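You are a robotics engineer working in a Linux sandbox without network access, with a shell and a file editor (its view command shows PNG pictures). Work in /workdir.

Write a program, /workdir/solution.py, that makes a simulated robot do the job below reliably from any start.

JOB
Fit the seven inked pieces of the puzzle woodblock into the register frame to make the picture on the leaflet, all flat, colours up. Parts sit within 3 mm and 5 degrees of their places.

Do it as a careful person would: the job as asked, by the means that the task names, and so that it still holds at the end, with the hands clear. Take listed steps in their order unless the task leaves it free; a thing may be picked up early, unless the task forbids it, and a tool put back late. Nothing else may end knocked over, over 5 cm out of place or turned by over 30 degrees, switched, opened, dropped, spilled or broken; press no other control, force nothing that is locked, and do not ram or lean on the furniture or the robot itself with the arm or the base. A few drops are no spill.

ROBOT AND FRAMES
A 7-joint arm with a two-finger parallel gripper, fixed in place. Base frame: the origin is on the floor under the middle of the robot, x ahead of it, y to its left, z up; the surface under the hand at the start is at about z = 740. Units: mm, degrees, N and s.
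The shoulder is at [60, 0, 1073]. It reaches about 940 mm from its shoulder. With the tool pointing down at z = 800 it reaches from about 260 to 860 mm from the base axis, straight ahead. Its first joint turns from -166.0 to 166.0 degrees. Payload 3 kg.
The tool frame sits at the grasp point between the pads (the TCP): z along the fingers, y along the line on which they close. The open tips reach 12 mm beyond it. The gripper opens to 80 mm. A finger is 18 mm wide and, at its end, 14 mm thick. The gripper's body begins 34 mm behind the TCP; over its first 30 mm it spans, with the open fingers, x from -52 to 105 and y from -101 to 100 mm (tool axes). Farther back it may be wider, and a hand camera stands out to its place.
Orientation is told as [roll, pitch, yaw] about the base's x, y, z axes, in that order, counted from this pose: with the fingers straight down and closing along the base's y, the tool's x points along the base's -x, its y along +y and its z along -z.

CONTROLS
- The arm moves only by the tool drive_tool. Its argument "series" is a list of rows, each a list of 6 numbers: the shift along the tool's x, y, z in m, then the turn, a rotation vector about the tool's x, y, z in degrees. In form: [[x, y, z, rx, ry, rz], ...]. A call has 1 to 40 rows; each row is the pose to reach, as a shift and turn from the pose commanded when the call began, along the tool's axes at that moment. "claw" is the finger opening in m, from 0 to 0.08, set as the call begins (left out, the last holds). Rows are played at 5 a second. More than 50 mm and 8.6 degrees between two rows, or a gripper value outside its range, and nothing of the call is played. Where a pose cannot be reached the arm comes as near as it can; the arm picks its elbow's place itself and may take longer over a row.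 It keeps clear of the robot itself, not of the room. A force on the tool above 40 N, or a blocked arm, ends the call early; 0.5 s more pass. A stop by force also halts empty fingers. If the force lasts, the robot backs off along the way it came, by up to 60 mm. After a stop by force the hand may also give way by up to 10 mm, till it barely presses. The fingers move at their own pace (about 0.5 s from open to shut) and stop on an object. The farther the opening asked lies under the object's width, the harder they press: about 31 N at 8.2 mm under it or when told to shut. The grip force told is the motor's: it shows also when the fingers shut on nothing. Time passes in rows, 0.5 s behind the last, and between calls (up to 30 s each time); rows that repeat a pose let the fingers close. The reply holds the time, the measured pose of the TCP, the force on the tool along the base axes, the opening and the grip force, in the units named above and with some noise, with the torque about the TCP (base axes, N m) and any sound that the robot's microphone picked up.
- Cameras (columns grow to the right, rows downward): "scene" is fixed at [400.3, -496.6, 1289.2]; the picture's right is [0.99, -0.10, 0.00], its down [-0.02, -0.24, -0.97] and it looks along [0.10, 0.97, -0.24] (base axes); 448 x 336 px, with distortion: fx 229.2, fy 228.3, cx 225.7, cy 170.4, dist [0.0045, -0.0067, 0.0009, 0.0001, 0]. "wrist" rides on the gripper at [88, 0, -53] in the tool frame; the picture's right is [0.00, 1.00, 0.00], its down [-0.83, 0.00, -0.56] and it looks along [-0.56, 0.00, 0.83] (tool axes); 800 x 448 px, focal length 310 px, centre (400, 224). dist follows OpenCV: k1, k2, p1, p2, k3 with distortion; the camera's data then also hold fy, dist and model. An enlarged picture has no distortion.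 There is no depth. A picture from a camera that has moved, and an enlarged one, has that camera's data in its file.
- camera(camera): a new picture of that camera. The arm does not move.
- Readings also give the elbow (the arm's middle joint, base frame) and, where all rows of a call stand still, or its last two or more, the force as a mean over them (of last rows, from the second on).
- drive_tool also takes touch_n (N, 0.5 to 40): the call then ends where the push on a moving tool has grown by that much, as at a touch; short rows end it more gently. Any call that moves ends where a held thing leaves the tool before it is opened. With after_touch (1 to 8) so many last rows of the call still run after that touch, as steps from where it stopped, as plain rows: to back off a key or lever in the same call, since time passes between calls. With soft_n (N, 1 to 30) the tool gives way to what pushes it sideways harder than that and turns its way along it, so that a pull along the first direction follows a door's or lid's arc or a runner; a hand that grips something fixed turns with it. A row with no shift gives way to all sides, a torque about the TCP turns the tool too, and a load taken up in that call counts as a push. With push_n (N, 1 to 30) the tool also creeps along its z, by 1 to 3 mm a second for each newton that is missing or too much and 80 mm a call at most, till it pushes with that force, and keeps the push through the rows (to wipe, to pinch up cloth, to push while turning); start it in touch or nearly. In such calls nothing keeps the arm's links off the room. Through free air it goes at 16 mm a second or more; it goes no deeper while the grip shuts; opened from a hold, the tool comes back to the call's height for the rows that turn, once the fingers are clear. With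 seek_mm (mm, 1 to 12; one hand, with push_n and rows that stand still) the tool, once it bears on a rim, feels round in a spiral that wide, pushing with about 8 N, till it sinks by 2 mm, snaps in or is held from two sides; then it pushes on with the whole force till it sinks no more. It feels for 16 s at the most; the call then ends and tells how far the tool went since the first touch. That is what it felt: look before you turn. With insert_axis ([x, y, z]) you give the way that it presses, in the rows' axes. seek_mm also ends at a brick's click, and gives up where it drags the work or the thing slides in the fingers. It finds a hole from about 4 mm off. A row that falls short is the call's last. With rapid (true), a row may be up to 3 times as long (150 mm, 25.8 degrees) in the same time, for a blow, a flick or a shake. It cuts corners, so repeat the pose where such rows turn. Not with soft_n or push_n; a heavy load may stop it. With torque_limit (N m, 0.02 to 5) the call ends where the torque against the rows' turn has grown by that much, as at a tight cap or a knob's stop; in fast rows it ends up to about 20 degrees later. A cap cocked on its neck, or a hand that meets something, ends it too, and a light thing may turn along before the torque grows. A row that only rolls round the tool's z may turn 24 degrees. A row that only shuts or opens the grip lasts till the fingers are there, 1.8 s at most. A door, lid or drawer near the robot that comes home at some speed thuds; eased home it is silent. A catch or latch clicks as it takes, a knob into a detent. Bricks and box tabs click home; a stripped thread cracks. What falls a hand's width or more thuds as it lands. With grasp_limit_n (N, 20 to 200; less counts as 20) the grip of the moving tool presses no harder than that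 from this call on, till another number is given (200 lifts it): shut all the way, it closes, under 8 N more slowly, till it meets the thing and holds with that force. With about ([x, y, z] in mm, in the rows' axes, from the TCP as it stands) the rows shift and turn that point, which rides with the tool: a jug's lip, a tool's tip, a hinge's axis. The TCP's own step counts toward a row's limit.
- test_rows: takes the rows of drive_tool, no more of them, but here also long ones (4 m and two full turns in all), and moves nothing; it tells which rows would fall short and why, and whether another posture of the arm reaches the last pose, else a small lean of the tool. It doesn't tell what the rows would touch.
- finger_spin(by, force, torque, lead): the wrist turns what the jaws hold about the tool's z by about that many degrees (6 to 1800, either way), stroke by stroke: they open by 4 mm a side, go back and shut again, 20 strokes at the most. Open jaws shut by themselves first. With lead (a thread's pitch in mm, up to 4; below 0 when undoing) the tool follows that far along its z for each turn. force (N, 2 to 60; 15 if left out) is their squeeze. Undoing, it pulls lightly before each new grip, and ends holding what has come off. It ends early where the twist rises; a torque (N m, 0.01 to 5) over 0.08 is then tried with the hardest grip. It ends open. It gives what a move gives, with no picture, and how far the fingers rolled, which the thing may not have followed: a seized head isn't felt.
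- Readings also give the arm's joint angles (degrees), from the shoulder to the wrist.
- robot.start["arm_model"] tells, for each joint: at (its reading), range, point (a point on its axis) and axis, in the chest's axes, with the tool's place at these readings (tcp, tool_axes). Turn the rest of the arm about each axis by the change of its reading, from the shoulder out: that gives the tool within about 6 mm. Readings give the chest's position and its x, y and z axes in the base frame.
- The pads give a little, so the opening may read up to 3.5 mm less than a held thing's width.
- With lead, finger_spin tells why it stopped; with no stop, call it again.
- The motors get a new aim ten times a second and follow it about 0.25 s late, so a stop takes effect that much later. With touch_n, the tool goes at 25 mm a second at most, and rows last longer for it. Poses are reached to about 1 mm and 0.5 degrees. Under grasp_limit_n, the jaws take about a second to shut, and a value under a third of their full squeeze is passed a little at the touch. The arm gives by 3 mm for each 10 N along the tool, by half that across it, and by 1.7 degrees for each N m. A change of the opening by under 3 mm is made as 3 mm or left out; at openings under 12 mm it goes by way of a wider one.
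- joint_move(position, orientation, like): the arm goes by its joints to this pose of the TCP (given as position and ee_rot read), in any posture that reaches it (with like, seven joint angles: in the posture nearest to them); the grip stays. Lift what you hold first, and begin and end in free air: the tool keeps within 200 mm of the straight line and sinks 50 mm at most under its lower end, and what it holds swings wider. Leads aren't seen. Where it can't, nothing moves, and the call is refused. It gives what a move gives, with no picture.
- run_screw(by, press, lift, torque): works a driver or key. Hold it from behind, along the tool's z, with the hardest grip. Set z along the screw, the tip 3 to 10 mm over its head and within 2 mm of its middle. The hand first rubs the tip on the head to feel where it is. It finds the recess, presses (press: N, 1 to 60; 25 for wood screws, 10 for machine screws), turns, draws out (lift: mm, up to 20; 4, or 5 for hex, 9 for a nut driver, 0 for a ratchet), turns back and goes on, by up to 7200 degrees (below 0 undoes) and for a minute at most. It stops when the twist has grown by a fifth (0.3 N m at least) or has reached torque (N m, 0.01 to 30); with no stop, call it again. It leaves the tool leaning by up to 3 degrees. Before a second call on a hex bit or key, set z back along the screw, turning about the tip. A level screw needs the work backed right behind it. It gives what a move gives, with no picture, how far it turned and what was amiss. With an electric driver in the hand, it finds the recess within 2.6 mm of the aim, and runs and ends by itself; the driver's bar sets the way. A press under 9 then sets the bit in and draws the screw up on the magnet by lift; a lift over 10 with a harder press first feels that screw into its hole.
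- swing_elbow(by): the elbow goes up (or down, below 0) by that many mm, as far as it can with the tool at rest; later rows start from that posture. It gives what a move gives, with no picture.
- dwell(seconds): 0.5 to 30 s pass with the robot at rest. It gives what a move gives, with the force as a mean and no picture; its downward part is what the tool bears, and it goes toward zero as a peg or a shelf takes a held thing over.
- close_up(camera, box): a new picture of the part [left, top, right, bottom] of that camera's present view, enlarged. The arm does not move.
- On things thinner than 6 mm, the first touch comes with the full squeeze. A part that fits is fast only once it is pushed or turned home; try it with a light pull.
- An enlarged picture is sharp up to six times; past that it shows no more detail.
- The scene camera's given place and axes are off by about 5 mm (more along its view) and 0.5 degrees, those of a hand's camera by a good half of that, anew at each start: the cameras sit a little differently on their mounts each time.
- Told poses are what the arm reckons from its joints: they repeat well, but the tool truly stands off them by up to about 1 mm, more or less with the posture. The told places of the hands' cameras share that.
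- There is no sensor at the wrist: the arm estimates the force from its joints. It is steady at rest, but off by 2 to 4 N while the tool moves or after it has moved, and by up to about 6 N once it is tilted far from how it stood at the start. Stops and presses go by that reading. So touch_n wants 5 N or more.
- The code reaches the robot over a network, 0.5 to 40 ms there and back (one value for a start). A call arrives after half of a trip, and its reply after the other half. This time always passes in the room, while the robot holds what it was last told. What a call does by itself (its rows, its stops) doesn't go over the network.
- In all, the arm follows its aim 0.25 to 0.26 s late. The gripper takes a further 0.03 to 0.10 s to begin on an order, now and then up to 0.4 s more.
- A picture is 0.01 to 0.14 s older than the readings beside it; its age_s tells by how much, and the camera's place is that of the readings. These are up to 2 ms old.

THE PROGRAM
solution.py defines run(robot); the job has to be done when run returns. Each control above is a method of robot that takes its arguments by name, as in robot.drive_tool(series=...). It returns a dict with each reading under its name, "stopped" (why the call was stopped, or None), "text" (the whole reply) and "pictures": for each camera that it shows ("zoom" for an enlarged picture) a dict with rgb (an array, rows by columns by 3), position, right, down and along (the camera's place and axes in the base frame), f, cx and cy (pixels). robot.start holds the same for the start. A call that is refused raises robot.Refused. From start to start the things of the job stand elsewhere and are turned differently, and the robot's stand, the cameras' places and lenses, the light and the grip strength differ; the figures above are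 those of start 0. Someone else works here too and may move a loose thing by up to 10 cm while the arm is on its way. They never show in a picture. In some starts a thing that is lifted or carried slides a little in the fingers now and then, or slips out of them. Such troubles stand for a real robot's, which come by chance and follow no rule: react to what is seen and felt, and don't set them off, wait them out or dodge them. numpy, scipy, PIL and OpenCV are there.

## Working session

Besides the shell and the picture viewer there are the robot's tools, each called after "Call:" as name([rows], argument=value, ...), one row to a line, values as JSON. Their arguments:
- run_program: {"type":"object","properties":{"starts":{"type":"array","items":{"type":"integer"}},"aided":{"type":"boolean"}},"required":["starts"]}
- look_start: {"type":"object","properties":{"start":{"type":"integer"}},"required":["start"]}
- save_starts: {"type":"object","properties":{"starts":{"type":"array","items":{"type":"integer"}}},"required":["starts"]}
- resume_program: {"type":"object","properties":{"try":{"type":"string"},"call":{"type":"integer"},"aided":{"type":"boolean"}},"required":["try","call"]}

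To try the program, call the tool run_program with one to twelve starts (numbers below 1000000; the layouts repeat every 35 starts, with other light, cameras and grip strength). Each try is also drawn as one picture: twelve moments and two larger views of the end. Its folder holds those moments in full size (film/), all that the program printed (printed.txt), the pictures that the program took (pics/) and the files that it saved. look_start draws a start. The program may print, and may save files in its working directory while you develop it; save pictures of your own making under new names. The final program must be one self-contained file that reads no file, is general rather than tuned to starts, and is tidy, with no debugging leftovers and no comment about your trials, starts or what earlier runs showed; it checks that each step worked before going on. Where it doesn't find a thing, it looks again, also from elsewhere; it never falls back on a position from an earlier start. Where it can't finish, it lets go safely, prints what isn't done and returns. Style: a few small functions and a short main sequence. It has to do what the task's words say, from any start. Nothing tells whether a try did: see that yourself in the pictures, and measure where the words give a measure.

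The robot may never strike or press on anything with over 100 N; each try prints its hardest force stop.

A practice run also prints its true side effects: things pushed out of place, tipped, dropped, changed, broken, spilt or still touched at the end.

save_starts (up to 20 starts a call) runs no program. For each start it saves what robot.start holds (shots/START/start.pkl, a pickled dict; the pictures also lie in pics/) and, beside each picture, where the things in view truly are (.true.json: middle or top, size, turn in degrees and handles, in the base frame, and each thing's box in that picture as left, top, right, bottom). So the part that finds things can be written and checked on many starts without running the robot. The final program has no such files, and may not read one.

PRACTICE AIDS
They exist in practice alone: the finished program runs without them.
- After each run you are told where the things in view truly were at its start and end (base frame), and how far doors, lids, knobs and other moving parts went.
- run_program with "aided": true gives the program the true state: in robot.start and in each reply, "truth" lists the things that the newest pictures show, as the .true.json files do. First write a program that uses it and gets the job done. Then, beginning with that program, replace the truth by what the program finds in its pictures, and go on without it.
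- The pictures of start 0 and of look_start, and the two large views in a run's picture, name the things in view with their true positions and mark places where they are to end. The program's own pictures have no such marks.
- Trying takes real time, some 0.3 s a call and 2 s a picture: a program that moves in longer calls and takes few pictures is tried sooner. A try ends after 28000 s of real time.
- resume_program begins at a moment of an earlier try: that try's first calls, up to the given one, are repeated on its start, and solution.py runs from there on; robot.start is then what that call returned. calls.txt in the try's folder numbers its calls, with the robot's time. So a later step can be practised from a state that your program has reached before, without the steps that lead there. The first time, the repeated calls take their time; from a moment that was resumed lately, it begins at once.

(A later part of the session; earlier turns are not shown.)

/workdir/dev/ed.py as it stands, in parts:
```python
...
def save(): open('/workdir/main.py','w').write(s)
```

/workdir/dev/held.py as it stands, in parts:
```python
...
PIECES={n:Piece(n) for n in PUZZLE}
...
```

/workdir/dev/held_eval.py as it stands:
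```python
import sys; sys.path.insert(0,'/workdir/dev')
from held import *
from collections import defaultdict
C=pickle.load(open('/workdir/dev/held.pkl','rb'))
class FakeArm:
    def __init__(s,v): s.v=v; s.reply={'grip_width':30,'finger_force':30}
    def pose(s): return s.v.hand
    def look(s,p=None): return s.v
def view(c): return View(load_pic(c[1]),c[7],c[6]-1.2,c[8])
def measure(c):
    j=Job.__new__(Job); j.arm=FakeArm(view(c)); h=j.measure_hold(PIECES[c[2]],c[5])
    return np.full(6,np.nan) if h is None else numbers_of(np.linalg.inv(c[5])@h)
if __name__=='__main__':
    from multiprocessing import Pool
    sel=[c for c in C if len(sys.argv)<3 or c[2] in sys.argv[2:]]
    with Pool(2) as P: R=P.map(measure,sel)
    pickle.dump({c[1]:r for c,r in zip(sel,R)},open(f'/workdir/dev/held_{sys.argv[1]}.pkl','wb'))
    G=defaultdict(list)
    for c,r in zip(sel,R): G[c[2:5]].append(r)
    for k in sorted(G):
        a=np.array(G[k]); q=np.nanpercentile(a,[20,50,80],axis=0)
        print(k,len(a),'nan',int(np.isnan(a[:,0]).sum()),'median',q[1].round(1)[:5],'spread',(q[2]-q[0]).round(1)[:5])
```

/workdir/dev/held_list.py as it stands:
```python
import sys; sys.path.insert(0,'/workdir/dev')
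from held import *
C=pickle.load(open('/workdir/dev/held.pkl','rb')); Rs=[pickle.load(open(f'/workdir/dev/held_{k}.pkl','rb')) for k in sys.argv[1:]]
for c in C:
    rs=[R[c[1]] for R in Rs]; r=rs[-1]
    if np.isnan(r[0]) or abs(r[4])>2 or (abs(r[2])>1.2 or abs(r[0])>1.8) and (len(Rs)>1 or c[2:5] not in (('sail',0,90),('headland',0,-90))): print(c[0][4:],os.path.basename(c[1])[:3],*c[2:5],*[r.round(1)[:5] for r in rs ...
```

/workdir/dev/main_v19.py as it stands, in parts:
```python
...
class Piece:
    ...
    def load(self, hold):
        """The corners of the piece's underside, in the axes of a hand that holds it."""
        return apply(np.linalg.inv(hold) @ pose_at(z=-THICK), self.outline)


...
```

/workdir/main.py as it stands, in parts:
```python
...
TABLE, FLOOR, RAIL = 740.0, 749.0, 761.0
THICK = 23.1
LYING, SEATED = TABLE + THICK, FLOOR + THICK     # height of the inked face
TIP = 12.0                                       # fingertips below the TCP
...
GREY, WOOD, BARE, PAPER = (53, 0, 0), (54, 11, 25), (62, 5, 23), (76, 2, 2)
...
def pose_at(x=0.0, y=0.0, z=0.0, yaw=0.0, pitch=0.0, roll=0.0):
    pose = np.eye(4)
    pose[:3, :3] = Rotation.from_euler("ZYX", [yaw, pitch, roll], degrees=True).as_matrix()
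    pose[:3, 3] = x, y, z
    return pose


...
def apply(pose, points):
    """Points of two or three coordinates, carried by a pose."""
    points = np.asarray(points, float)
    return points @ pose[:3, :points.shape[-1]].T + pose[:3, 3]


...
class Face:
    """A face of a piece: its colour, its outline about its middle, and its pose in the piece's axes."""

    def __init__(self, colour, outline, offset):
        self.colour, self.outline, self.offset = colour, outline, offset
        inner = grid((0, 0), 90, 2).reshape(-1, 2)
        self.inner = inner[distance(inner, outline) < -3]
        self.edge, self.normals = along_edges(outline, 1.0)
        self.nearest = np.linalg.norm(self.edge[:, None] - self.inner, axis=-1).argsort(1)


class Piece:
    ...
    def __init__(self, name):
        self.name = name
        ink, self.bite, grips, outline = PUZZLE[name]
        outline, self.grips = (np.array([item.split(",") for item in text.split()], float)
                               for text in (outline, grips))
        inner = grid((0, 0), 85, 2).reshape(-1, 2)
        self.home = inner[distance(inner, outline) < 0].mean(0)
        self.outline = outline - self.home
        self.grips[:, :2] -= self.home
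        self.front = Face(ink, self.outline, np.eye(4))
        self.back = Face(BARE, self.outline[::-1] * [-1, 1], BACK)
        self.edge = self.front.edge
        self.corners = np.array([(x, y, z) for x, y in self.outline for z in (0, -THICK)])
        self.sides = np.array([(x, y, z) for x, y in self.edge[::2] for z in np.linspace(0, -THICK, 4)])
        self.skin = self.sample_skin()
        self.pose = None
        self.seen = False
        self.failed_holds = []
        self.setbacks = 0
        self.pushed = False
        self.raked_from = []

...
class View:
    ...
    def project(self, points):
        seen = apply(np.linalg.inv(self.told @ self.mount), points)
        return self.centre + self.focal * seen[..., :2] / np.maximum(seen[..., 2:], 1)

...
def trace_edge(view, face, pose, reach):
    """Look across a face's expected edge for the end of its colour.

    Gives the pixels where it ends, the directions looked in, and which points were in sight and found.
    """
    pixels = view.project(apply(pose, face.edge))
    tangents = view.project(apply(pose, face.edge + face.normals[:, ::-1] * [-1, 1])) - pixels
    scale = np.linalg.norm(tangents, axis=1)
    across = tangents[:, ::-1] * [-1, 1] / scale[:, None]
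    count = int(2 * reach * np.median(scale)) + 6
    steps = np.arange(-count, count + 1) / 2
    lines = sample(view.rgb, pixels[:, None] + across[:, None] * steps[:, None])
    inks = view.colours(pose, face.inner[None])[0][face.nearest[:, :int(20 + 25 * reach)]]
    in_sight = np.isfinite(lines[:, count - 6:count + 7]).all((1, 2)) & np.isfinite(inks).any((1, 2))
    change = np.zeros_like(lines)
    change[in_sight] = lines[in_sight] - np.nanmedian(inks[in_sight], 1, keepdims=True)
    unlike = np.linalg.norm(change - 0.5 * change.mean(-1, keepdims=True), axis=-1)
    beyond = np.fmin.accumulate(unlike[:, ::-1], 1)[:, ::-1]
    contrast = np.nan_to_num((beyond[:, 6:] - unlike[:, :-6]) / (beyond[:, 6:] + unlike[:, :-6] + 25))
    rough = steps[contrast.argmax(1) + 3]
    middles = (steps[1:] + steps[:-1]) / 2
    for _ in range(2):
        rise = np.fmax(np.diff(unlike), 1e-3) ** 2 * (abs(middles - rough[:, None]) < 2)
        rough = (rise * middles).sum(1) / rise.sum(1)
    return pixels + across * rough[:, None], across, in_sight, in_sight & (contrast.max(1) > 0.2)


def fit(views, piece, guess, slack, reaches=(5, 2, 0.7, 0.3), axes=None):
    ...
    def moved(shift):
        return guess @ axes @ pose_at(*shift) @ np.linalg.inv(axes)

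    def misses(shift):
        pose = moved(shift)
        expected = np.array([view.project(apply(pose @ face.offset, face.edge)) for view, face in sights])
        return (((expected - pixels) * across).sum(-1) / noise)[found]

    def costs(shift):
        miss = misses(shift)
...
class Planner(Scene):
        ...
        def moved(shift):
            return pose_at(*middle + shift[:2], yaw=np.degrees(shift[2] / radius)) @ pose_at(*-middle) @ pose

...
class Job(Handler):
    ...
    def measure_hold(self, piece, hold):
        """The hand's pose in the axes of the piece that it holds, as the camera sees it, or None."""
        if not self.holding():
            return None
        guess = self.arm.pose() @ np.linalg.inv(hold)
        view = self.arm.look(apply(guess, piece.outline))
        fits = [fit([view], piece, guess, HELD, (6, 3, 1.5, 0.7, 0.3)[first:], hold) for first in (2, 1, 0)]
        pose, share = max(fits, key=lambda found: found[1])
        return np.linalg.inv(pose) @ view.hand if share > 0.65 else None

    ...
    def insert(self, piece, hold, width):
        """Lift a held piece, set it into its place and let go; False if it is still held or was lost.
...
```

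```bash
cd /workdir && cp main.py dev/main_v36.py && python3 - <<'E'
s=open('main.py').read()
old="""    rough = steps[contrast.argmax(1) + 3]
"""
new="""    before = np.maximum.accumulate(np.pad(contrast, ((0, 0), (8, 0))), 1)[:, :-8]
    rough = steps[(contrast - before).argmax(1) + 3]
"""
assert old in s
open('main.py','w').write(s.replace(old,new))
E
OMP_NUM_THREADS=1 python3 dev/held_eval.py a
```

```text
('cloud', 0, -90) 34 nan 0 median [-0.5 -0.2 -0.  -0.1  0. ] spread [0.8 0.2 0.7 0.4 0.6]
('cloud', 0, 90) 26 nan 0 median [-0.1  0.   0.   0.3  0.1] spread [0.3 0.1 0.1 0.6 0.5]
('cloud', 1, 90) 2 nan 0 median [ 0.  -0.2 -0.3 -0.9  0. ] spread [0. 0. 0. 0. 0.]
('headland', 0, -90) 39 nan 0 median [-1.1  0.2  1.2  0.3  0.9] spread [1.4 0.1 1.4 0.8 1.5]
('headland', 0, 90) 19 nan 0 median [-0.1 -0.1  0.2  0.2 -0.1] spread [1.3 0.2 1.2 0.3 0.4]
('headland', 1, 90) 3 nan 0 median [-0.1  0.1  0.6 -0.9  0.2] spread [0.7 0.1 0.1 0.3 0.2]
('hull', 0, -90) 35 nan 0 median [ 0.1  0.1 -0.   0.1  0.8] spread [0.4 0.1 0.5 0.2 0.3]
('hull', 0, 90) 26 nan 0 median [-0.1 -0.1  0.2 -0.2  0.8] spread [1.2 0.1 0.7 0.2 0.3]
('sail', 0, -90) 24 nan 0 median [ 1.  -0.2 -0.8 -0.1  0.7] spread [0.7 0.2 1.1 0.5 0.5]
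('sail', 0, 90) 38 nan 0 median [-0.2 -0.1 -0.4  0.2 -0.2] spread [2.8 0.5 2.  0.7 1.4]
('sail', 1, -90) 1 nan 0 median [ 2.8 -0.5 -1.6  0.3  0.3] spread [0. 0. 0. 0. 0.]
('sail', 1, 90) 4 nan 0 median [ 1.2 -0.3 -0.8  0.3  0.5] spread [1.4 0.1 0.3 0.4 0.3]
('sea', 0, -90) 44 nan 0 median [ 0.2  0.2  0.  -1.2  0.3] spread [0.6 0.1 0.6 1.  2.3]
('sea', 0, 90) 23 nan 0 median [-0.8 -0.3 -0.  -0.6  0. ] spread [1.2 0.1 0.3 0.8 2.8]
('sky', 0, -90) 38 nan 0 median [-0.2 -0.   0.2 -0.   0.2] spread [1.  0.1 1.2 0.3 0.4]
('sky', 0, 90) 20 nan 0 median [-0.4  0.   0.  -0.3 -0. ] spread [0.8 0.1 0.3 0.3 0.6]
('sun', 0, -90) 48 nan 0 median [ 0.8 -0.1 -0.1 -0.2  1. ] spread [0.7 0.1 0.6 0.4 0.5]
('sun', 0, 90) 14 nan 0 median [ 0.2  0.  -0.5  0.3  0.9] spread [0.6 0.  0.9 0.6 1. ]
('sun', 1, 90) 2 nan 0 median [-1.2 -0.  -0.3 -0.6 -3.4] spread [0. 0. 0. 0. 0.]
```

```bash
cd /workdir && cat > dev/held_show.py <<'E'
import sys; sys.path.insert(0,'/workdir/dev')
from held_eval import *
R=pickle.load(open(f'/workdir/dev/held_{sys.argv[1]}.pkl','rb')); ims=[]
for key,n in eval(sys.argv[2]):
    sel=sorted([c for c in C if c[2:5]==key],key=lambda c:-abs(R[c[1]][0])); seen=set()
    print(key,[round(R[c[1]][0],1) for c in sel])
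    for c in sel:
        if c[0] in seen or len(seen)>=n: continue
        seen.add(c[0]); v=view(c); piece=PIECES[c[2]]; pose=v.hand@np.linalg.inv(c[5]@pose_at(*R[c[1]])); print(c[1],R[c[1]].round(1))
        px,across,ins,found=trace_edge(v,piece.front,pose,1.5)
        im=np.nan_to_num(v.rgb).astype(np.uint8).copy()
        cv2.polylines(im,[np.int32(v.project(apply(pose,piece.outline))*16)],True,(255,0,0),1,cv2.LINE_AA,4)
        for p,i,f in zip(px,ins,found):
            if i: cv2.circle(im,tuple(np.int32(p*16)),20,(0,255,0) if f else (0,0,255),-1,cv2.LINE_AA,4)
        ims.append(im)
Image.fromarray(np.vstack([np.hstack(ims[i:i+2]) for i in range(0,len(ims),2)])).save('/workdir/dev/v.png')
E
python3 dev/held_show.py a "[(('sail',0,90),2),(('sail',0,-90),1),(('headland',0,-90),1)]" | sed 's/np.float64//g'
```

```text
('sail', 0, 90) [(3.2), (3.1), (2.8), (2.6), (-2.4), (2.4), (2.3), (2.3), (2.2), (-1.9), (-1.8), (1.4), (-1.3), (-1.2), (-1.0), (-0.9), (-0.9), (-0.9), (-0.9), (-0.8), (-0.7), (0.6), (-0.6), (-0.6), (-0.5), (-0.5), (-0.5), (-0.5), (0.4), (0.4), (0.4), (0.4), (-0.3), (-0.2), (-0.2), (-0.1), (-0.1), (0.0)]
/workdir/runs/035_start91/pics/202_zoom.png [ 3.2  0.3 -1.9  1.3 -1.5 -0.1]
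/workdir/runs/034_start72/pics/227_zoom.png [ 3.1  1.  -2.3  0.5 -1.2 -0.1]
('sail', 0, -90) [(2.0), (1.3), (1.3), (1.1), (1.1), (1.1), (1.0), (1.0), (1.0), (1.0), (1.0), (1.0), (0.9), (0.9), (0.8), (0.7), (0.4), (0.4), (0.4), (0.4), (0.3), (-0.3), (0.1), (0.1)]
/workdir/runs/036_start95/pics/209_zoom.png [ 2.  -0.1 -0.5  0.2  0.4 -0.1]
('headland', 0, -90) [(-2.4), (-2.4), (-2.3), (-2.2), (-2.2), (-2.1), (-2.0), (-2.0), (-2.0), (-1.9), (-1.9), (-1.7), (-1.6), (-1.4), (-1.3), (-1.2), (-1.2), (-1.1), (-1.1), (-1.1), (-1.1), (-1.1), (-1.0), (-1.0), (-0.9), (-0.8), (-0.7), (-0.7), (-0.7), (-0.6), (-0.6), (-0.5), (-0.4), (-0.4), (-0.4), (0.4), (-0.3), (-0.2), (0.0)]
/workdir/runs/034_start71/pics/395_zoom.png [-2.4  0.2  1.2  0.8 -2.9 -0. ]
```

View /workdir/dev/v.png

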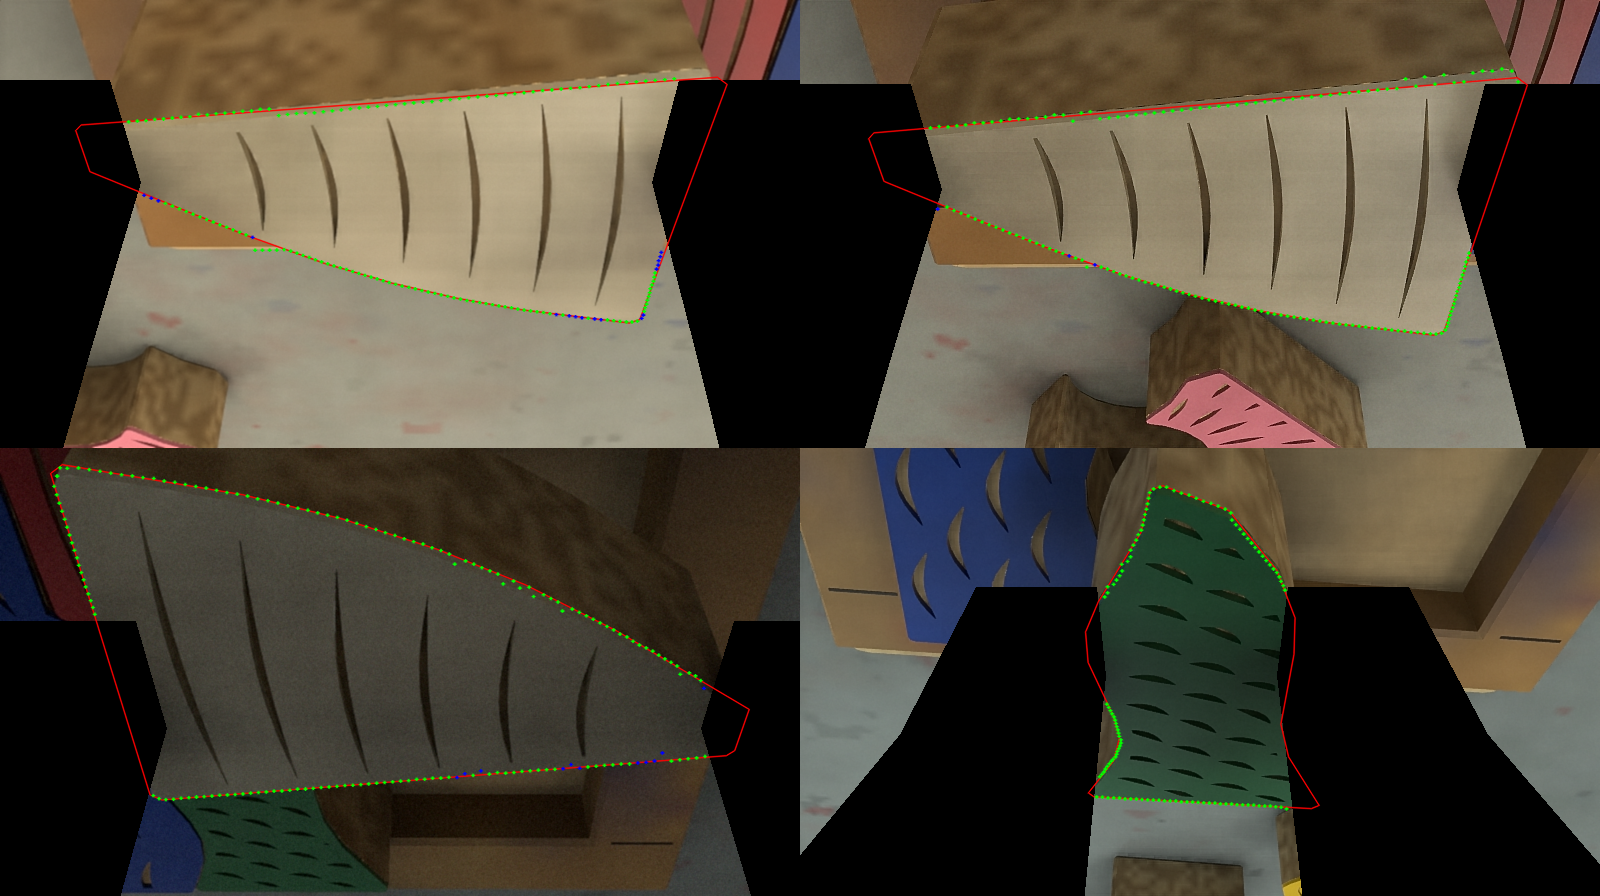

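```bash
cd /workdir && cp dev/main_v36.py main.py && python3 - <<'E'
s=open('main.py').read()
old="""        pose = moved(shift)
        expected = np.array([view.project(apply(pose @ face.offset, face.edge)) for view, face in sights])
        return (((expected - pixels) * across).sum(-1) / noise)[found]
"""
new="""        pose = moved(shift)
        expected = np.stack([view.project(apply(pose @ face.offset, face.coat)) for view, face in sights], 1)
        top, foot = ((expected - pixels) * across).sum(-1) / noise
        return np.where((foot > top) & (abs(foot) < abs(top)), foot, top)[found]
"""
assert old in s
s=s.replace(old,new)
old="""        self.nearest = np.linalg"""
new="""        self.coat = np.array([[(x, y, z) for x, y in self.edge] for z in (0, -depth)])
        self.nearest = np.linalg"""
s=s.replace(old,new)
s=s.replace("def __init__(self, colour, outline, offset):","def __init__(self, colour, depth, outline, offset):")
s=s.replace("Face(ink, self.outline","Face(ink, INK, self.outline").replace("Face(BARE, self.outline","Face(BARE, 0, self.outline")
s=s.replace("THICK = 23.1\n","THICK, INK = 23.1, 1.2                           # of a piece, and of its inked layer\n")
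open('main.py','w').write(s)
E
for ink in 1.0 1.3 1.6; do sed -i "s/^THICK, INK = 23.1, [0-9.]*/THICK, INK = 23.1, $ink/" main.py; echo INK $ink; OMP_NUM_THREADS=1 python3 dev/held_eval.py b$ink | grep -v ", 1, "; done
```

```text
INK 1.0
('cloud', 0, -90) 34 nan 0 median [-0.5 -0.2 -0.  -0.1  0. ] spread [0.9 0.2 0.8 0.4 0.6]
('cloud', 0, 90) 26 nan 0 median [-0.2  0.   0.1  0.1  0.1] spread [0.3 0.3 0.3 0.5 0.8]
('headland', 0, -90) 39 nan 0 median [-0.9  0.1  0.7  0.1  0.2] spread [1.7 0.1 1.4 0.6 1.3]
('headland', 0, 90) 19 nan 0 median [-0.3 -0.1  0.5  0.2 -0.1] spread [1.  0.2 1.4 0.3 0.5]
('hull', 0, -90) 35 nan 1 median [-0.1  0.1  0.   0.   0.7] spread [0.8 0.1 0.8 0.3 0.5]
('hull', 0, 90) 26 nan 0 median [-0.3 -0.1  0.2 -0.2  0.6] spread [0.8 0.1 0.6 0.3 0.6]
('sail', 0, -90) 24 nan 2 median [ 0.3 -0.1 -0.7 -0.2  0.7] spread [1.3 0.3 2.  0.5 1. ]
('sail', 0, 90) 38 nan 0 median [-0.4 -0.1  0.1  0.1 -0.1] spread [1.4 0.5 1.1 0.6 1. ]
('sea', 0, -90) 44 nan 0 median [ 0.1  0.2  0.  -1.2  0.3] spread [0.3 0.1 0.7 1.  2.2]
('sea', 0, 90) 23 nan 0 median [-0.8 -0.3 -0.  -0.6  0. ] spread [1.4 0.2 0.3 0.8 2.8]
('sky', 0, -90) 38 nan 0 median [-0.5 -0.   0.3 -0.   0.1] spread [0.7 0.1 1.1 0.4 0.6]
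('sky', 0, 90) 20 nan 0 median [-0.4  0.   0.  -0.3 -0. ] spread [0.8 0.1 0.3 0.3 0.6]
('sun', 0, -90) 48 nan 14 median [-0.2 -0.   0.  -0.1  0.3] spread [0.9 0.1 0.8 0.4 1.2]
('sun', 0, 90) 14 nan 0 median [ 0.   0.  -0.1  0.2  0.2] spread [0.6 0.  1.  0.6 1.1]
INK 1.3
('cloud', 0, -90) 34 nan 0 median [-0.5 -0.2 -0.  -0.1  0. ] spread [0.9 0.2 0.8 0.4 0.6]
('cloud', 0, 90) 26 nan 0 median [-0.3  0.   0.   0.   0.1] spread [0.3 0.3 0.4 0.5 1. ]
('headland', 0, -90) 39 nan 0 median [-1.   0.1  1.1  0.1  0.2] spread [2.2 0.3 1.8 0.7 1.6]
('headland', 0, 90) 19 nan 0 median [-0.2 -0.1  0.5  0.2 -0.1] spread [0.9 0.2 1.3 0.3 0.5]
('hull', 0, -90) 35 nan 2 median [-0.   0.1  0.   0.1  0.7] spread [0.7 0.1 0.7 0.3 0.4]
('hull', 0, 90) 26 nan 0 median [-0.2 -0.1  0.2 -0.2  0.7] spread [0.8 0.1 0.6 0.3 0.5]
('sail', 0, -90) 24 nan 5 median [ 0.4 -0.1 -0.8 -0.2  0.7] spread [1.  0.3 2.2 0.6 1.3]
('sail', 0, 90) 38 nan 0 median [ 0.3 -0.  -0.6  0.3 -0.3] spread [2.7 0.7 2.  1.4 1.4]
('sea', 0, -90) 44 nan 0 median [ 0.1  0.2  0.  -1.2  0.3] spread [0.4 0.1 0.8 1.  2.2]
('sea', 0, 90) 23 nan 0 median [-0.8 -0.3 -0.  -0.6  0.1] spread [1.  0.1 0.3 0.8 2.8]
('sky', 0, -90) 38 nan 0 median [-0.3 -0.   0.2 -0.   0.1] spread [0.8 0.1 1.2 0.4 0.6]
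('sky', 0, 90) 20 nan 0 median [-0.4  0.   0.  -0.3 -0. ] spread [0.8 0.1 0.3 0.3 0.6]
('sun', 0, -90) 48 nan 12 median [-0.1 -0.  -0.  -0.1  0.4] spread [1.1 0.2 1.1 0.4 1.2]
('sun', 0, 90) 14 nan 0 median [ 0.1  0.  -0.2  0.1  0.9] spread [0.6 0.  0.8 0.7 1.1]
INK 1.6
('cloud', 0, -90) 34 nan 0 median [-0.6 -0.2 -0.  -0.1  0. ] spread [0.9 0.2 0.8 0.4 0.6]
('cloud', 0, 90) 26 nan 0 median [-0.3  0.   0.  -0.   0.1] spread [0.4 0.4 0.6 0.8 1.2]
('headland', 0, -90) 39 nan 0 median [-1.5  0.2  1.4  0.3  0.6] spread [1.9 0.3 1.7 0.6 1.7]
('headland', 0, 90) 19 nan 0 median [-0.  -0.1  0.2  0.2 -0.1] spread [0.8 0.2 1.1 0.3 0.4]
('hull', 0, -90) 35 nan 3 median [-0.   0.1  0.   0.1  0.7] spread [0.6 0.1 0.7 0.3 0.4]
('hull', 0, 90) 26 nan 0 median [-0.2 -0.1  0.2 -0.2  0.7] spread [0.5 0.1 0.6 0.2 0.3]
('sail', 0, -90) 24 nan 4 median [ 0.7 -0.2 -0.8 -0.2  0.7] spread [0.9 0.3 2.1 0.6 0.9]
('sail', 0, 90) 38 nan 0 median [ 0.5  0.  -0.7  0.4 -0.8] spread [2.8 0.6 2.2 1.5 1.3]
('sea', 0, -90) 44 nan 0 median [ 0.1  0.2  0.  -1.2  0.3] spread [0.4 0.1 0.8 1.  2.1]
('sea', 0, 90) 23 nan 0 median [-0.8 -0.3 -0.  -0.6  0.1] spread [0.9 0.1 0.3 0.8 2.8]
('sky', 0, -90) 38 nan 0 median [-0.2 -0.   0.2 -0.   0.2] spread [0.6 0.1 1.  0.3 0.6]
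('sky', 0, 90) 20 nan 0 median [-0.4  0.   0.  -0.3 -0. ] spread [0.8 0.1 0.3 0.3 0.6]
('sun', 0, -90) 48 nan 11 median [ 0.3 -0.  -0.1 -0.1  0.5] spread [1.2 0.1 1.1 0.3 1. ]
('sun', 0, 90) 14 nan 0 median [ 0.1  0.  -0.2  0.2  0.9] spread [0.5 0.  0.8 0.7 1.1]
```

```bash
cd /workdir && sed -i 's/(6, 3, 1.5, 0.7, 0.3)\[first:\]/(6, 3, 1.5, 0.8, 0.8)[first:]/' main.py && for ink in 0.85 1.0; do sed -i "s/^THICK, INK = 23.1, [0-9.]*/THICK, INK = 23.1, $ink/" main.py; echo INK $ink; OMP_NUM_THREADS=1 python3 dev/held_eval.py c$ink | grep -v ", 1, "; done; python3 dev/held_list.py old c1.0 | awk '{print}' | cut -c1-120
```

```text
INK 0.85
('cloud', 0, -90) 34 nan 0 median [-0.6 -0.2  0.  -0.   0. ] spread [1.  0.2 0.8 0.4 0.5]
('cloud', 0, 90) 26 nan 0 median [-0.2  0.1  0.2  0.2  0.1] spread [0.3 0.2 0.4 0.5 0.8]
('headland', 0, -90) 39 nan 0 median [-1.3  0.2  1.1  0.2  0.5] spread [1.5 0.1 1.4 0.7 1. ]
('headland', 0, 90) 19 nan 0 median [-0.1 -0.1  0.4  0.2 -0.1] spread [0.9 0.2 1.1 0.3 0.5]
('hull', 0, -90) 35 nan 0 median [-0.3  0.1  0.1  0.   0.6] spread [0.7 0.1 0.6 0.3 0.5]
('hull', 0, 90) 26 nan 0 median [-0.4 -0.1  0.3 -0.2  0.7] spread [0.9 0.1 0.7 0.3 0.4]
('sail', 0, -90) 24 nan 0 median [ 0.3 -0.  -0.1 -0.1  0.6] spread [1.2 0.3 1.8 0.6 0.5]
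('sail', 0, 90) 38 nan 0 median [ 0.1 -0.2 -0.4  0.4 -0.4] spread [0.8 0.4 0.9 0.6 0.5]
('sea', 0, -90) 44 nan 0 median [ 0.   0.2  0.1 -1.2  0.2] spread [0.5 0.1 0.7 1.  2.3]
('sea', 0, 90) 23 nan 0 median [-0.8 -0.3 -0.1 -0.6 -0. ] spread [1.4 0.1 0.3 0.8 3. ]
('sky', 0, -90) 38 nan 0 median [-0.5 -0.   0.3 -0.   0.1] spread [0.7 0.1 1.1 0.4 0.5]
('sky', 0, 90) 20 nan 0 median [-0.4  0.   0.  -0.3 -0. ] spread [0.8 0.1 0.3 0.3 0.6]
('sun', 0, -90) 48 nan 0 median [ 0.1 -0.  -0.  -0.2  0.4] spread [0.5 0.1 0.6 0.3 1.1]
('sun', 0, 90) 14 nan 0 median [ 0.2 -0.  -0.4  0.1  0.3] spread [0.6 0.1 0.6 0.6 1. ]
INK 1.0
('cloud', 0, -90) 34 nan 0 median [-0.5 -0.2  0.  -0.1  0.1] spread [0.9 0.2 0.7 0.4 0.6]
('cloud', 0, 90) 26 nan 0 median [-0.2  0.1  0.1  0.1  0.1] spread [0.3 0.2 0.4 0.5 0.9]
('headland', 0, -90) 39 nan 0 median [-1.2  0.1  1.1  0.2  0.3] spread [1.8 0.2 1.7 0.6 1.3]
('headland', 0, 90) 19 nan 0 median [-0.3 -0.1  0.5  0.2 -0.1] spread [1.  0.2 1.1 0.3 0.5]
('hull', 0, -90) 35 nan 0 median [-0.2  0.1  0.1  0.   0.6] spread [0.7 0.1 0.6 0.2 0.6]
('hull', 0, 90) 26 nan 0 median [-0.4 -0.1  0.3 -0.2  0.7] spread [0.9 0.1 0.5 0.3 0.6]
('sail', 0, -90) 24 nan 0 median [ 0.4 -0.1 -0.3 -0.1  0.7] spread [1.1 0.3 1.9 0.5 0.7]
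('sail', 0, 90) 38 nan 0 median [-0.3 -0.2 -0.1  0.2 -0.2] spread [1.2 0.4 0.9 0.6 0.7]
('sea', 0, -90) 44 nan 0 median [ 0.1  0.2  0.1 -1.2  0.2] spread [0.4 0.1 0.7 1.  2.2]
('sea', 0, 90) 23 nan 0 median [-0.8 -0.3 -0.1 -0.6  0. ] spread [1.5 0.1 0.3 0.8 3.1]
('sky', 0, -90) 38 nan 0 median [-0.4 -0.   0.3 -0.   0.1] spread [0.7 0.1 1.1 0.4 0.6]
('sky', 0, 90) 20 nan 0 median [-0.4  0.   0.  -0.3 -0. ] spread [0.8 0.1 0.3 0.3 0.6]
('sun', 0, -90) 48 nan 0 median [ 0.  -0.   0.1 -0.2  0.2] spread [0.8 0.1 0.6 0.4 1.3]
('sun', 0, 90) 14 nan 0 median [ 0.1 -0.  -0.4  0.1  0.1] spread [0.7 0.1 0.8 0.5 1.1]
start70 068 hull 0 -90 [-0.   0.1  1.1  0.1  0.9] [-0.9  0.1  1.2 -0.   0.5]
start70 142 headland 0 -90 [-1.2  0.2  1.  -0.1  1.2] [-1.8  0.2  1.5 -0.2  1.5]
start70 148 headland 0 -90 [-1.2  0.2  1.  -0.1  1.2] [-1.8  0.2  1.5 -0.2  1.5]
start70 285 sky 0 -90 [-0.  -0.1  3.1 -0.   1.5] [-0.4 -0.   3.2 -0.   1.2]
start70 293 sky 0 -90 [0.2 0.  3.  0.  1.3] [-0.4 -0.   3.2 -0.   1.2]
start71 333 sea 0 -90 [ 0.5  0.2  1.8 -0.8  3.7] [ 0.2  0.3  1.8 -0.8  3.6]
start71 338 sea 0 -90 [ 0.5  0.2  1.8 -0.8  3.8] [ 0.1  0.3  1.9 -0.8  3.6]
start71 392 headland 0 -90 [-2.3  0.2  1.1  0.7 -3. ] [-3.4  0.3  1.9  0.5 -2.5]
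start71 395 headland 0 -90 [-2.4  0.2  1.2  0.8 -2.9] [-3.3  0.3  1.9  0.6 -2.5]
start71 487 sail 0 90 [ 1.8  0.6 -1.9  1.2 -4.8] [ 0.4  0.7 -0.6 -0.1 -3.2]
start71 494 sail 0 90 [-2.4 -0.   0.4 -0.2 -3.6] [-2.4 -0.   0.3 -0.2 -3.6]
start71 501 sail 0 90 [ 0.4  0.7 -0.6 -0.1 -3.3] [-2.4 -0.   0.3 -0.2 -3.6]
start72 368 cloud 0 -90 [-0.2  0.2  0.9 -0.1 -4.3] [-0.1  0.2  0.8 -0.1 -4.4]
start72 376 cloud 0 -90 [-0.3  0.2  0.9 -0.1 -4.3] [-0.1  0.2  0.8 -0.1 -4.4]
start73 281 sky 0 -90 [-0.3 -0.2  2.7 -0.1  1. ] [-0.7 -0.1  2.7  0.   0.8]
start73 287 sky 0 -90 [-0.3 -0.   2.9  0.1  1.2] [-0.8  0.   3.   0.2  0.9]
start74 354 sun 1 90 [-1.2 -0.1 -0.3 -0.6 -3.5] [-1.5 -0.1 -0.1 -0.6 -3.3]
start74 359 sun 1 90 [-1.2 -0.  -0.3 -0.6 -3.4] [-1.5 -0.1 -0.1 -0.5 -3.3]
start75 133 headland 0 -90 [-1.3  0.2  1.3  0.4  1.1] [-2.1  0.2  1.9  0.2  1.5]
start75 139 headland 0 -90 [-1.4  0.2  1.3  0.5  1.1] [-1.9  0.2  1.9  0.2  1.4]
start76 120 sea 0 90 [-2.1 -0.3  1.8 -0.4 -2.6] [-2.8 -0.3  1.7 -0.5 -2.9]
start76 128 sea 0 90 [-2.1 -0.4  1.8 -0.4 -2.6] [-2.8 -0.3  1.7 -0.5 -2.9]
start76 201 sail 0 90 [ 0.6  0.6 -0.7  0.4 -3.8] [ 0.6  0.6 -0.7  0.4 -3.8]
start76 257 sky 0 90 [-1.  -0.1  2.3 -0.3 -0.7] [-1.  -0.   2.3 -0.3 -0.7]
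start77 102 sea 0 -90 [ 1.2  0.1  1.9 -0.5  4.7] [ 1.2  0.1  1.9 -0.5  4.7]
start77 106 sea 0 -90 [ 1.2  0.1  2.  -0.5  4.8] [ 0.7  0.1  2.2 -0.5  4.7]
start77 246 sail 0 90 [ 2.2  0.  -2.4  1.6 -0.8] [ 2.1 -0.  -2.3  1.7 -0.7]
start77 301 sky 0 -90 [-0.5 -0.1  3.1 -0.   1. ] [-0.5 -0.1  3.1  0.   1. ]
start78 114 sea 0 -90 [ 0.6  0.2  0.8 -0.7  2.9] [ 0.2  0.3  0.9 -0.6  2.8]
start78 121 sea 0 -90 [ 0.6  0.2  0.8 -0.7  2.9] [ 0.2  0.3  0.9 -0.6  2.8]
start78 195 headland 0 -90 [-2.   0.2  1.9  0.1  1.2] [-2.8  0.2  2.6 -0.3  1.6]
start78 204 headland 0 -90 [-2.   0.3  1.8  0.1  1.1] [-2.7  0.3  2.6  0.1  1.5]
start78 340 sun 0 -90 [ 0.1 -0.1  1.7 -0.4  2.2] [-0.8 -0.   1.9 -0.4  1.3]
start78 345 sun 0 -90 [ 0.1 -0.1  1.7 -0.5  2.2] [-0.7 -0.   1.8 -0.4  1.2]
start80 349 sun 0 -90 [ 0.  -0.1  2.3 -0.5  1.5] [-0.9 -0.   2.4 -0.4  0.4]
start80 353 sun 0 -90 [-0.1 -0.1  2.3 -0.3  1.5] [-1.  -0.   2.4 -0.3  0.5]
start81 227 sail 0 90 [ 2.4  0.4 -2.1  1.4 -1.5] [ 2.3  0.4 -2.   1.4 -1.4]
start82 241 sail 0 -90 [ 1.  -0.1  0.8  0.2  3.3] [-0.1  0.1  1.5  0.3  2.9]
start82 244 sail 0 -90 [ 1.  -0.1  0.8  0.2  3.3] [-0.1  0.1  1.5  0.2  2.9]
start83 051 hull 0 90 [-0.4 -0.2 -1.9 -0.2  0.9] [-0.4 -0.2 -1.9 -0.2  0.9]
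start83 139 headland 0 90 [-0.  -0.  -1.4  0.3  0.1] [-0.1 -0.  -1.4  0.3  0.1]
start83 192 sail 0 -90 [ 0.3 -0.2 -2.5 -0.6  1.1] [ 0.3 -0.2 -2.5 -0.5  1.1]
start83 263 sun 0 -90 [ 0.3 -0.1  1.7 -0.7  3.5] [-0.6 -0.   1.9 -0.5  2.6]
start83 266 sun 0 -90 [ 0.4 -0.1  1.6 -0.8  3.4] [-0.5 -0.   1.8 -0.5  2.5]
start83 318 cloud 0 -90 [-1.6 -0.2 -2.1  0.   0.3] [-1.6 -0.2 -2.1  0.   0.3]
start87 052 hull 0 90 [ 1.1 -0.1  3.3 -0.1  0.9] [ 0.3 -0.1  3.5 -0.   0.5]
start87 059 hull 0 90 [ 1.1 -0.1  3.3 -0.1  0.9] [ 0.3 -0.1  3.5 -0.   0.5]
start87 377 cloud 0 90 [ 1.7  0.1  0.3 -0.5  3. ] [ 1.6  0.1  0.3 -0.4  2.9]
start87 383 cloud 0 90 [ 1.7  0.1  0.3 -0.5  3. ] [ 1.6  0.1  0.3 -0.5  3. ]
start90 237 sail 1 -90 [ 2.8 -0.5 -1.7  0.3  0.2] [ 2.7 -0.6 -1.6  0.3  0.3]
start90 417 cloud 0 -90 [ 3.  -0.8 -2.1 -0.2 -0.5] [ 3.  -0.9 -2.1 -0.2 -0.5]
start100 201 sail 0 -90 [ 1.5 -0.3  0.3  0.4  5.4] [ 0.3 -0.   0.9  0.4  5. ]
start100 207 sail 0 -90 [ 1.3 -0.8  0.   0.5  3.9] [0.3 0.1 1.  0.4 5.1]
start101 179 headland 0 -90 [-1.7  0.3  1.5 -0.4  1. ] [-2.4  0.3  2.2 -0.6  1.3]
start101 185 headland 0 -90 [-1.7  0.2  1.5 -0.4  0.9] [-2.3  0.3  2.1 -0.6  1.3]
start102 098 sea 0 90 [-1.2 -0.2  0.4 -0.3 -3.2] [-1.9 -0.2  0.2 -0.3 -3.4]
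start102 109 sea 0 90 [-1.2 -0.2  0.4 -0.3 -3.2] [-1.8 -0.2  0.2 -0.3 -3.4]
start102 337 sail 0 -90 [ 1.3 -0.1 -1.6 -0.3  0.7] [ 1.3 -0.1 -1.6 -0.2  0.7]
start102 341 sail 0 -90 [ 1.3 -0.1 -1.6 -0.3  0.7] [ 1.3 -0.1 -1.6 -0.2  0.7]
start103 215 sail 0 90 [ 2.1 -0.1 -1.8  1.9 -1.1] [ 2.  -0.1 -1.7  1.9 -1.1]
start104 061 hull 0 -90 [ 0.4  0.1 -1.4 -0.   0.4] [ 0.2  0.1 -1.2 -0.   0.5]
start104 103 sea 0 90 [-1.1 -0.3 -0.1 -0.7 -3. ] [-1.6 -0.3 -0.2 -0.7 -3.2]
start104 113 sea 0 90 [-1.1 -0.3 -0.1 -0.7 -3. ] [-1.6 -0.3 -0.2 -0.7 -3.2]
start104 162 headland 0 -90 [-0.9  0.1  0.6  0.4  0.9] [-1.5  0.2  1.3  0.4  1.2]
start104 170 headland 0 -90 [-1.   0.1  0.7  0.4  0.9] [-1.6  0.1  1.3  0.2  1.3]
start106 094 sea 0 -90 [ 1.1  0.3  0.5 -0.4  2.5] [ 0.7  0.3  0.6 -0.4  2.4]
start106 101 sea 0 -90 [ 1.1  0.3  0.5 -0.4  2.5] [ 0.7  0.3  0.6 -0.4  2.4]
start106 215 sail 0 90 [ 1.5  0.6 -1.4  0.6 -1.3] [ 1.4  0.6 -1.4  0.6 -1.4]
start106 375 cloud 0 -90 [-1.1 -0.2  0.1  0.2 -3.7] [-1.  -0.2  0.1  0.2 -3.8]
start106 381 cloud 0 -90 [-1.1 -0.2  0.2  0.2 -3.7] [-1.  -0.2  0.1  0.2 -3.8]
start95 137 headland 0 -90 [-2.   0.2  1.4  1.  -1.4] [-2.7  0.2  2.   0.9 -1. ]
start95 142 headland 0 -90 [-2.3  0.2  1.6  1.1 -1.2] [-2.7  0.2  1.9  0.9 -1.1]
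start95 361 sun 0 -90 [ 1.6  0.   1.7 -0.6  2.1] [ 0.7  0.1  1.9 -0.3  1.1]
start96 100 sea 0 -90 [ 0.9  0.1  0.  -0.8  2.5] [ 0.3  0.2  0.2 -0.8  2.4]
start96 106 sea 0 -90 [ 0.9  0.1  0.1 -0.8  2.4] [ 0.3  0.1  0.2 -0.8  2.3]
start96 142 headland 0 -90 [-1.6  0.1  2.1  1.2 -1.1] [-2.2  0.2  2.6  1.2 -0.8]
start96 147 headland 0 -90 [-1.4  0.1  1.9  1.2 -1.3] [-2.1  0.1  2.5  1.  -0.9]
start96 195 sail 0 -90 [ 1.  -0.3 -1.3 -0.2  0.6] [ 1.  -0.3 -1.3 -0.1  0.6]
start96 202 sail 0 -90 [ 1.  -0.3 -1.3 -0.2  0.7] [ 0.9 -0.3 -1.3 -0.1  0.6]
start98 138 headland 0 -90 [-1.   0.2  2.6  0.5  1.5] [-0.6  0.1  1.5  0.3  0.4]
```

```bash
cd /workdir && sed -i "s/^THICK, INK = 23.1, [0-9.]*/THICK, INK = 23.1, 0.9/" main.py; for h in "2, 2, 1.5" "1, 1, 1"; do sed -i "s/^HELD = .*/HELD = np.array([$h, 8, 10, 0.2])/" main.py; echo HELD $h; OMP_NUM_THREADS=1 python3 dev/held_eval.py d${h:0:1} | grep -v ", 1, "; done; python3 dev/held_list.py old d2 d1 | awk 'NR%2==1' | cut -c1-130
```

```text
HELD 2, 2, 1.5
('cloud', 0, -90) 34 nan 0 median [-0.6 -0.2  0.  -0.   0. ] spread [0.9 0.2 0.7 0.5 0.6]
('cloud', 0, 90) 26 nan 0 median [-0.2  0.1  0.2  0.2  0.1] spread [0.3 0.2 0.4 0.5 0.9]
('headland', 0, -90) 39 nan 0 median [-0.9  0.1  0.7  0.2  0.3] spread [0.9 0.1 0.8 0.6 0.9]
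('headland', 0, 90) 19 nan 0 median [-0.1 -0.1  0.4  0.2 -0.1] spread [0.9 0.2 1.  0.3 0.4]
('hull', 0, -90) 35 nan 0 median [-0.3  0.1  0.1  0.   0.6] spread [0.6 0.1 0.6 0.3 0.6]
('hull', 0, 90) 26 nan 0 median [-0.3 -0.1  0.2 -0.2  0.6] spread [0.8 0.1 0.6 0.2 0.4]
('sail', 0, -90) 24 nan 0 median [ 0.4 -0.1 -0.4 -0.1  0.7] spread [1.  0.3 1.7 0.6 0.5]
('sail', 0, 90) 38 nan 0 median [-0.1 -0.2 -0.3  0.3 -0.2] spread [0.7 0.4 0.7 0.5 0.5]
('sea', 0, -90) 44 nan 0 median [ 0.1  0.2  0.1 -1.2  0.3] spread [0.4 0.1 0.7 1.  2.3]
('sea', 0, 90) 23 nan 0 median [-0.8 -0.3 -0.1 -0.6 -0. ] spread [1.5 0.1 0.3 0.8 3. ]
('sky', 0, -90) 38 nan 0 median [-0.5 -0.   0.3 -0.   0.1] spread [0.7 0.1 1.  0.4 0.6]
('sky', 0, 90) 20 nan 0 median [-0.4  0.   0.  -0.3 -0. ] spread [0.8 0.1 0.3 0.3 0.6]
('sun', 0, -90) 48 nan 0 median [ 0.1 -0.  -0.  -0.2  0.3] spread [0.5 0.1 0.5 0.5 1.1]
('sun', 0, 90) 14 nan 0 median [ 0.1  0.  -0.4  0.2  0.2] spread [0.5 0.1 0.6 0.8 1.1]
HELD 1, 1, 1
('cloud', 0, -90) 34 nan 0 median [-0.5 -0.2 -0.  -0.   0. ] spread [0.9 0.2 0.7 0.4 0.6]
('cloud', 0, 90) 26 nan 0 median [-0.2  0.1  0.2  0.2  0.1] spread [0.3 0.2 0.4 0.5 0.9]
('headland', 0, -90) 39 nan 0 median [-0.7  0.1  0.4  0.1  0.2] spread [0.7 0.1 0.5 0.7 0.8]
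('headland', 0, 90) 19 nan 0 median [-0.1 -0.1  0.4  0.2 -0.1] spread [0.9 0.2 1.  0.3 0.4]
('hull', 0, -90) 35 nan 0 median [-0.3  0.1  0.1  0.1  0.6] spread [0.5 0.1 0.5 0.2 0.6]
('hull', 0, 90) 26 nan 0 median [-0.3 -0.1  0.2 -0.2  0.6] spread [0.7 0.1 0.4 0.2 0.5]
('sail', 0, -90) 24 nan 0 median [ 0.3 -0.  -0.3 -0.1  0.8] spread [0.9 0.2 1.6 0.7 0.6]
('sail', 0, 90) 38 nan 0 median [-0.1 -0.2 -0.3  0.3 -0.2] spread [0.5 0.4 0.6 0.5 0.5]
('sea', 0, -90) 44 nan 0 median [ 0.1  0.2  0.1 -1.2  0.2] spread [0.4 0.1 0.7 1.  2.3]
('sea', 0, 90) 23 nan 0 median [-0.8 -0.3 -0.1 -0.6 -0. ] spread [1.4 0.1 0.3 0.8 2.8]
('sky', 0, -90) 38 nan 0 median [-0.4 -0.   0.3 -0.   0.1] spread [0.7 0.1 1.  0.4 0.5]
('sky', 0, 90) 20 nan 0 median [-0.4  0.   0.  -0.3 -0. ] spread [0.8 0.1 0.3 0.3 0.6]
('sun', 0, -90) 48 nan 0 median [ 0.1 -0.   0.  -0.2  0.3] spread [0.4 0.1 0.5 0.4 1.1]
('sun', 0, 90) 14 nan 0 median [ 0.   0.  -0.3  0.2  0.2] spread [0.4 0.1 0.5 0.7 1.2]
start70 285 sky 0 -90 [-0.  -0.1  3.1 -0.   1.5] [-0.3 -0.   3.1 -0.   1.2] [-0.3 -0.   3.1 -0.   1.2]
start71 333 sea 0 -90 [ 0.5  0.2  1.8 -0.8  3.7] [ 0.3  0.3  1.8 -0.8  3.7] [ 0.3  0.3  1.8 -0.8  3.7]
start71 392 headland 0 -90 [-2.3  0.2  1.1  0.7 -3. ] [-2.3  0.2  1.   0.4 -3. ] [-0.8  0.  -0.2  0.4 -3.7]
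start71 487 sail 0 90 [ 1.8  0.6 -1.9  1.2 -4.8] [ 0.3  0.6 -0.6 -0.1 -3.2] [-1.3  0.1 -0.3  0.2 -4. ]
start71 501 sail 0 90 [ 0.4  0.7 -0.6 -0.1 -3.3] [-1.8  0.1 -0.   0.  -3.9] [-1.5  0.1 -0.2  0.1 -4. ]
start72 376 cloud 0 -90 [-0.3  0.2  0.9 -0.1 -4.3] [-0.1  0.2  0.8 -0.1 -4.4] [-0.1  0.2  0.8 -0.1 -4.4]
start73 287 sky 0 -90 [-0.3 -0.   2.9  0.1  1.2] [-0.7  0.   2.9  0.2  0.9] [-0.7  0.   2.9  0.2  0.9]
start74 359 sun 1 90 [-1.2 -0.  -0.3 -0.6 -3.4] [-1.4 -0.1 -0.2 -0.6 -3.3] [-1.1 -0.1 -0.4 -0.6 -3.5]
start76 128 sea 0 90 [-2.1 -0.4  1.8 -0.4 -2.6] [-2.6 -0.3  1.7 -0.4 -2.8] [-2.  -0.3  1.7 -0.4 -2.6]
start76 257 sky 0 90 [-1.  -0.1  2.3 -0.3 -0.7] [-1.  -0.   2.3 -0.3 -0.7] [-1.  -0.   2.3 -0.3 -0.7]
start77 106 sea 0 -90 [ 1.2  0.1  2.  -0.5  4.8] [ 0.9  0.1  2.1 -0.5  4.8] [ 1.1  0.1  2.  -0.5  4.8]
start78 114 sea 0 -90 [ 0.6  0.2  0.8 -0.7  2.9] [ 0.2  0.3  0.9 -0.6  2.8] [ 0.2  0.3  0.9 -0.6  2.8]
start78 340 sun 0 -90 [ 0.1 -0.1  1.7 -0.4  2.2] [-0.5 -0.   1.7 -0.5  1.2] [-0.3 -0.   1.4 -0.6  1. ]
start80 349 sun 0 -90 [ 0.  -0.1  2.3 -0.5  1.5] [-0.5 -0.   2.1 -0.7  0.3] [-0.2 -0.   1.8 -0.9  0.1]
start82 241 sail 0 -90 [ 1.  -0.1  0.8  0.2  3.3] [0.  0.1 1.4 0.3 2.9] [0.  0.1 1.3 0.3 2.8]
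start83 051 hull 0 90 [-0.4 -0.2 -1.9 -0.2  0.9] [-0.6 -0.1 -1.7 -0.3  1. ] [-0.7 -0.1 -1.6 -0.3  1.1]
start83 192 sail 0 -90 [ 0.3 -0.2 -2.5 -0.6  1.1] [ 0.2 -0.1 -2.4 -0.6  1.2] [ 0.1 -0.1 -2.3 -0.7  1.3]
start83 266 sun 0 -90 [ 0.4 -0.1  1.6 -0.8  3.4] [-0.3 -0.   1.6 -0.7  2.4] [-0.1 -0.   1.4 -0.8  2.3]
start85 370 cloud 0 -90 [-0.2 -0.2  1.1  0.2  0.1] [-1.6 -0.4  1.6  0.2  0.1] [-1.4 -0.4  1.5  0.3  0.1]
start87 059 hull 0 90 [ 1.1 -0.1  3.3 -0.1  0.9] [ 0.4 -0.1  3.4 -0.   0.5] [ 0.5 -0.1  3.4  0.   0.4]
start87 383 cloud 0 90 [ 1.7  0.1  0.3 -0.5  3. ] [ 1.6  0.1  0.3 -0.5  3. ] [ 1.6  0.1  0.3 -0.4  3. ]
start90 417 cloud 0 -90 [ 3.  -0.8 -2.1 -0.2 -0.5] [ 2.9 -0.9 -2.  -0.2 -0.5] [ 2.7 -0.9 -1.9 -0.2 -0.4]
start100 207 sail 0 -90 [ 1.3 -0.8  0.   0.5  3.9] [0.4 0.  0.9 0.4 5.1] [ 0.4 -0.1  0.8  0.4  4.8]
start102 109 sea 0 90 [-1.2 -0.2  0.4 -0.3 -3.2] [-1.7 -0.2  0.2 -0.3 -3.4] [-1.7 -0.2  0.2 -0.3 -3.4]
start102 341 sail 0 -90 [ 1.3 -0.1 -1.6 -0.3  0.7] [ 1.2 -0.1 -1.5 -0.3  0.8] [ 1.1 -0.  -1.4 -0.4  0.9]
start104 113 sea 0 90 [-1.1 -0.3 -0.1 -0.7 -3. ] [-1.6 -0.3 -0.2 -0.7 -3.1] [-1.5 -0.3 -0.2 -0.7 -3.1]
start106 101 sea 0 -90 [ 1.1  0.3  0.5 -0.4  2.5] [ 0.7  0.3  0.6 -0.4  2.4] [ 0.7  0.3  0.6 -0.4  2.4]
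start106 381 cloud 0 -90 [-1.1 -0.2  0.2  0.2 -3.7] [-1.  -0.2  0.1  0.2 -3.8] [-0.9 -0.2  0.   0.2 -3.8]
start95 361 sun 0 -90 [ 1.6  0.   1.7 -0.6  2.1] [1.  0.1 1.7 0.3 1. ] [ 1.   0.   1.7 -0.1  1.1]
start96 106 sea 0 -90 [ 0.9  0.1  0.1 -0.8  2.4] [ 0.4  0.1  0.2 -0.8  2.3] [ 0.3  0.1  0.2 -0.8  2.3]
start96 147 headland 0 -90 [-1.4  0.1  1.9  1.2 -1.3] [-1.7  0.1  2.   0.9 -1.2] [-0.8 -0.   0.7  0.9 -2.4]
```

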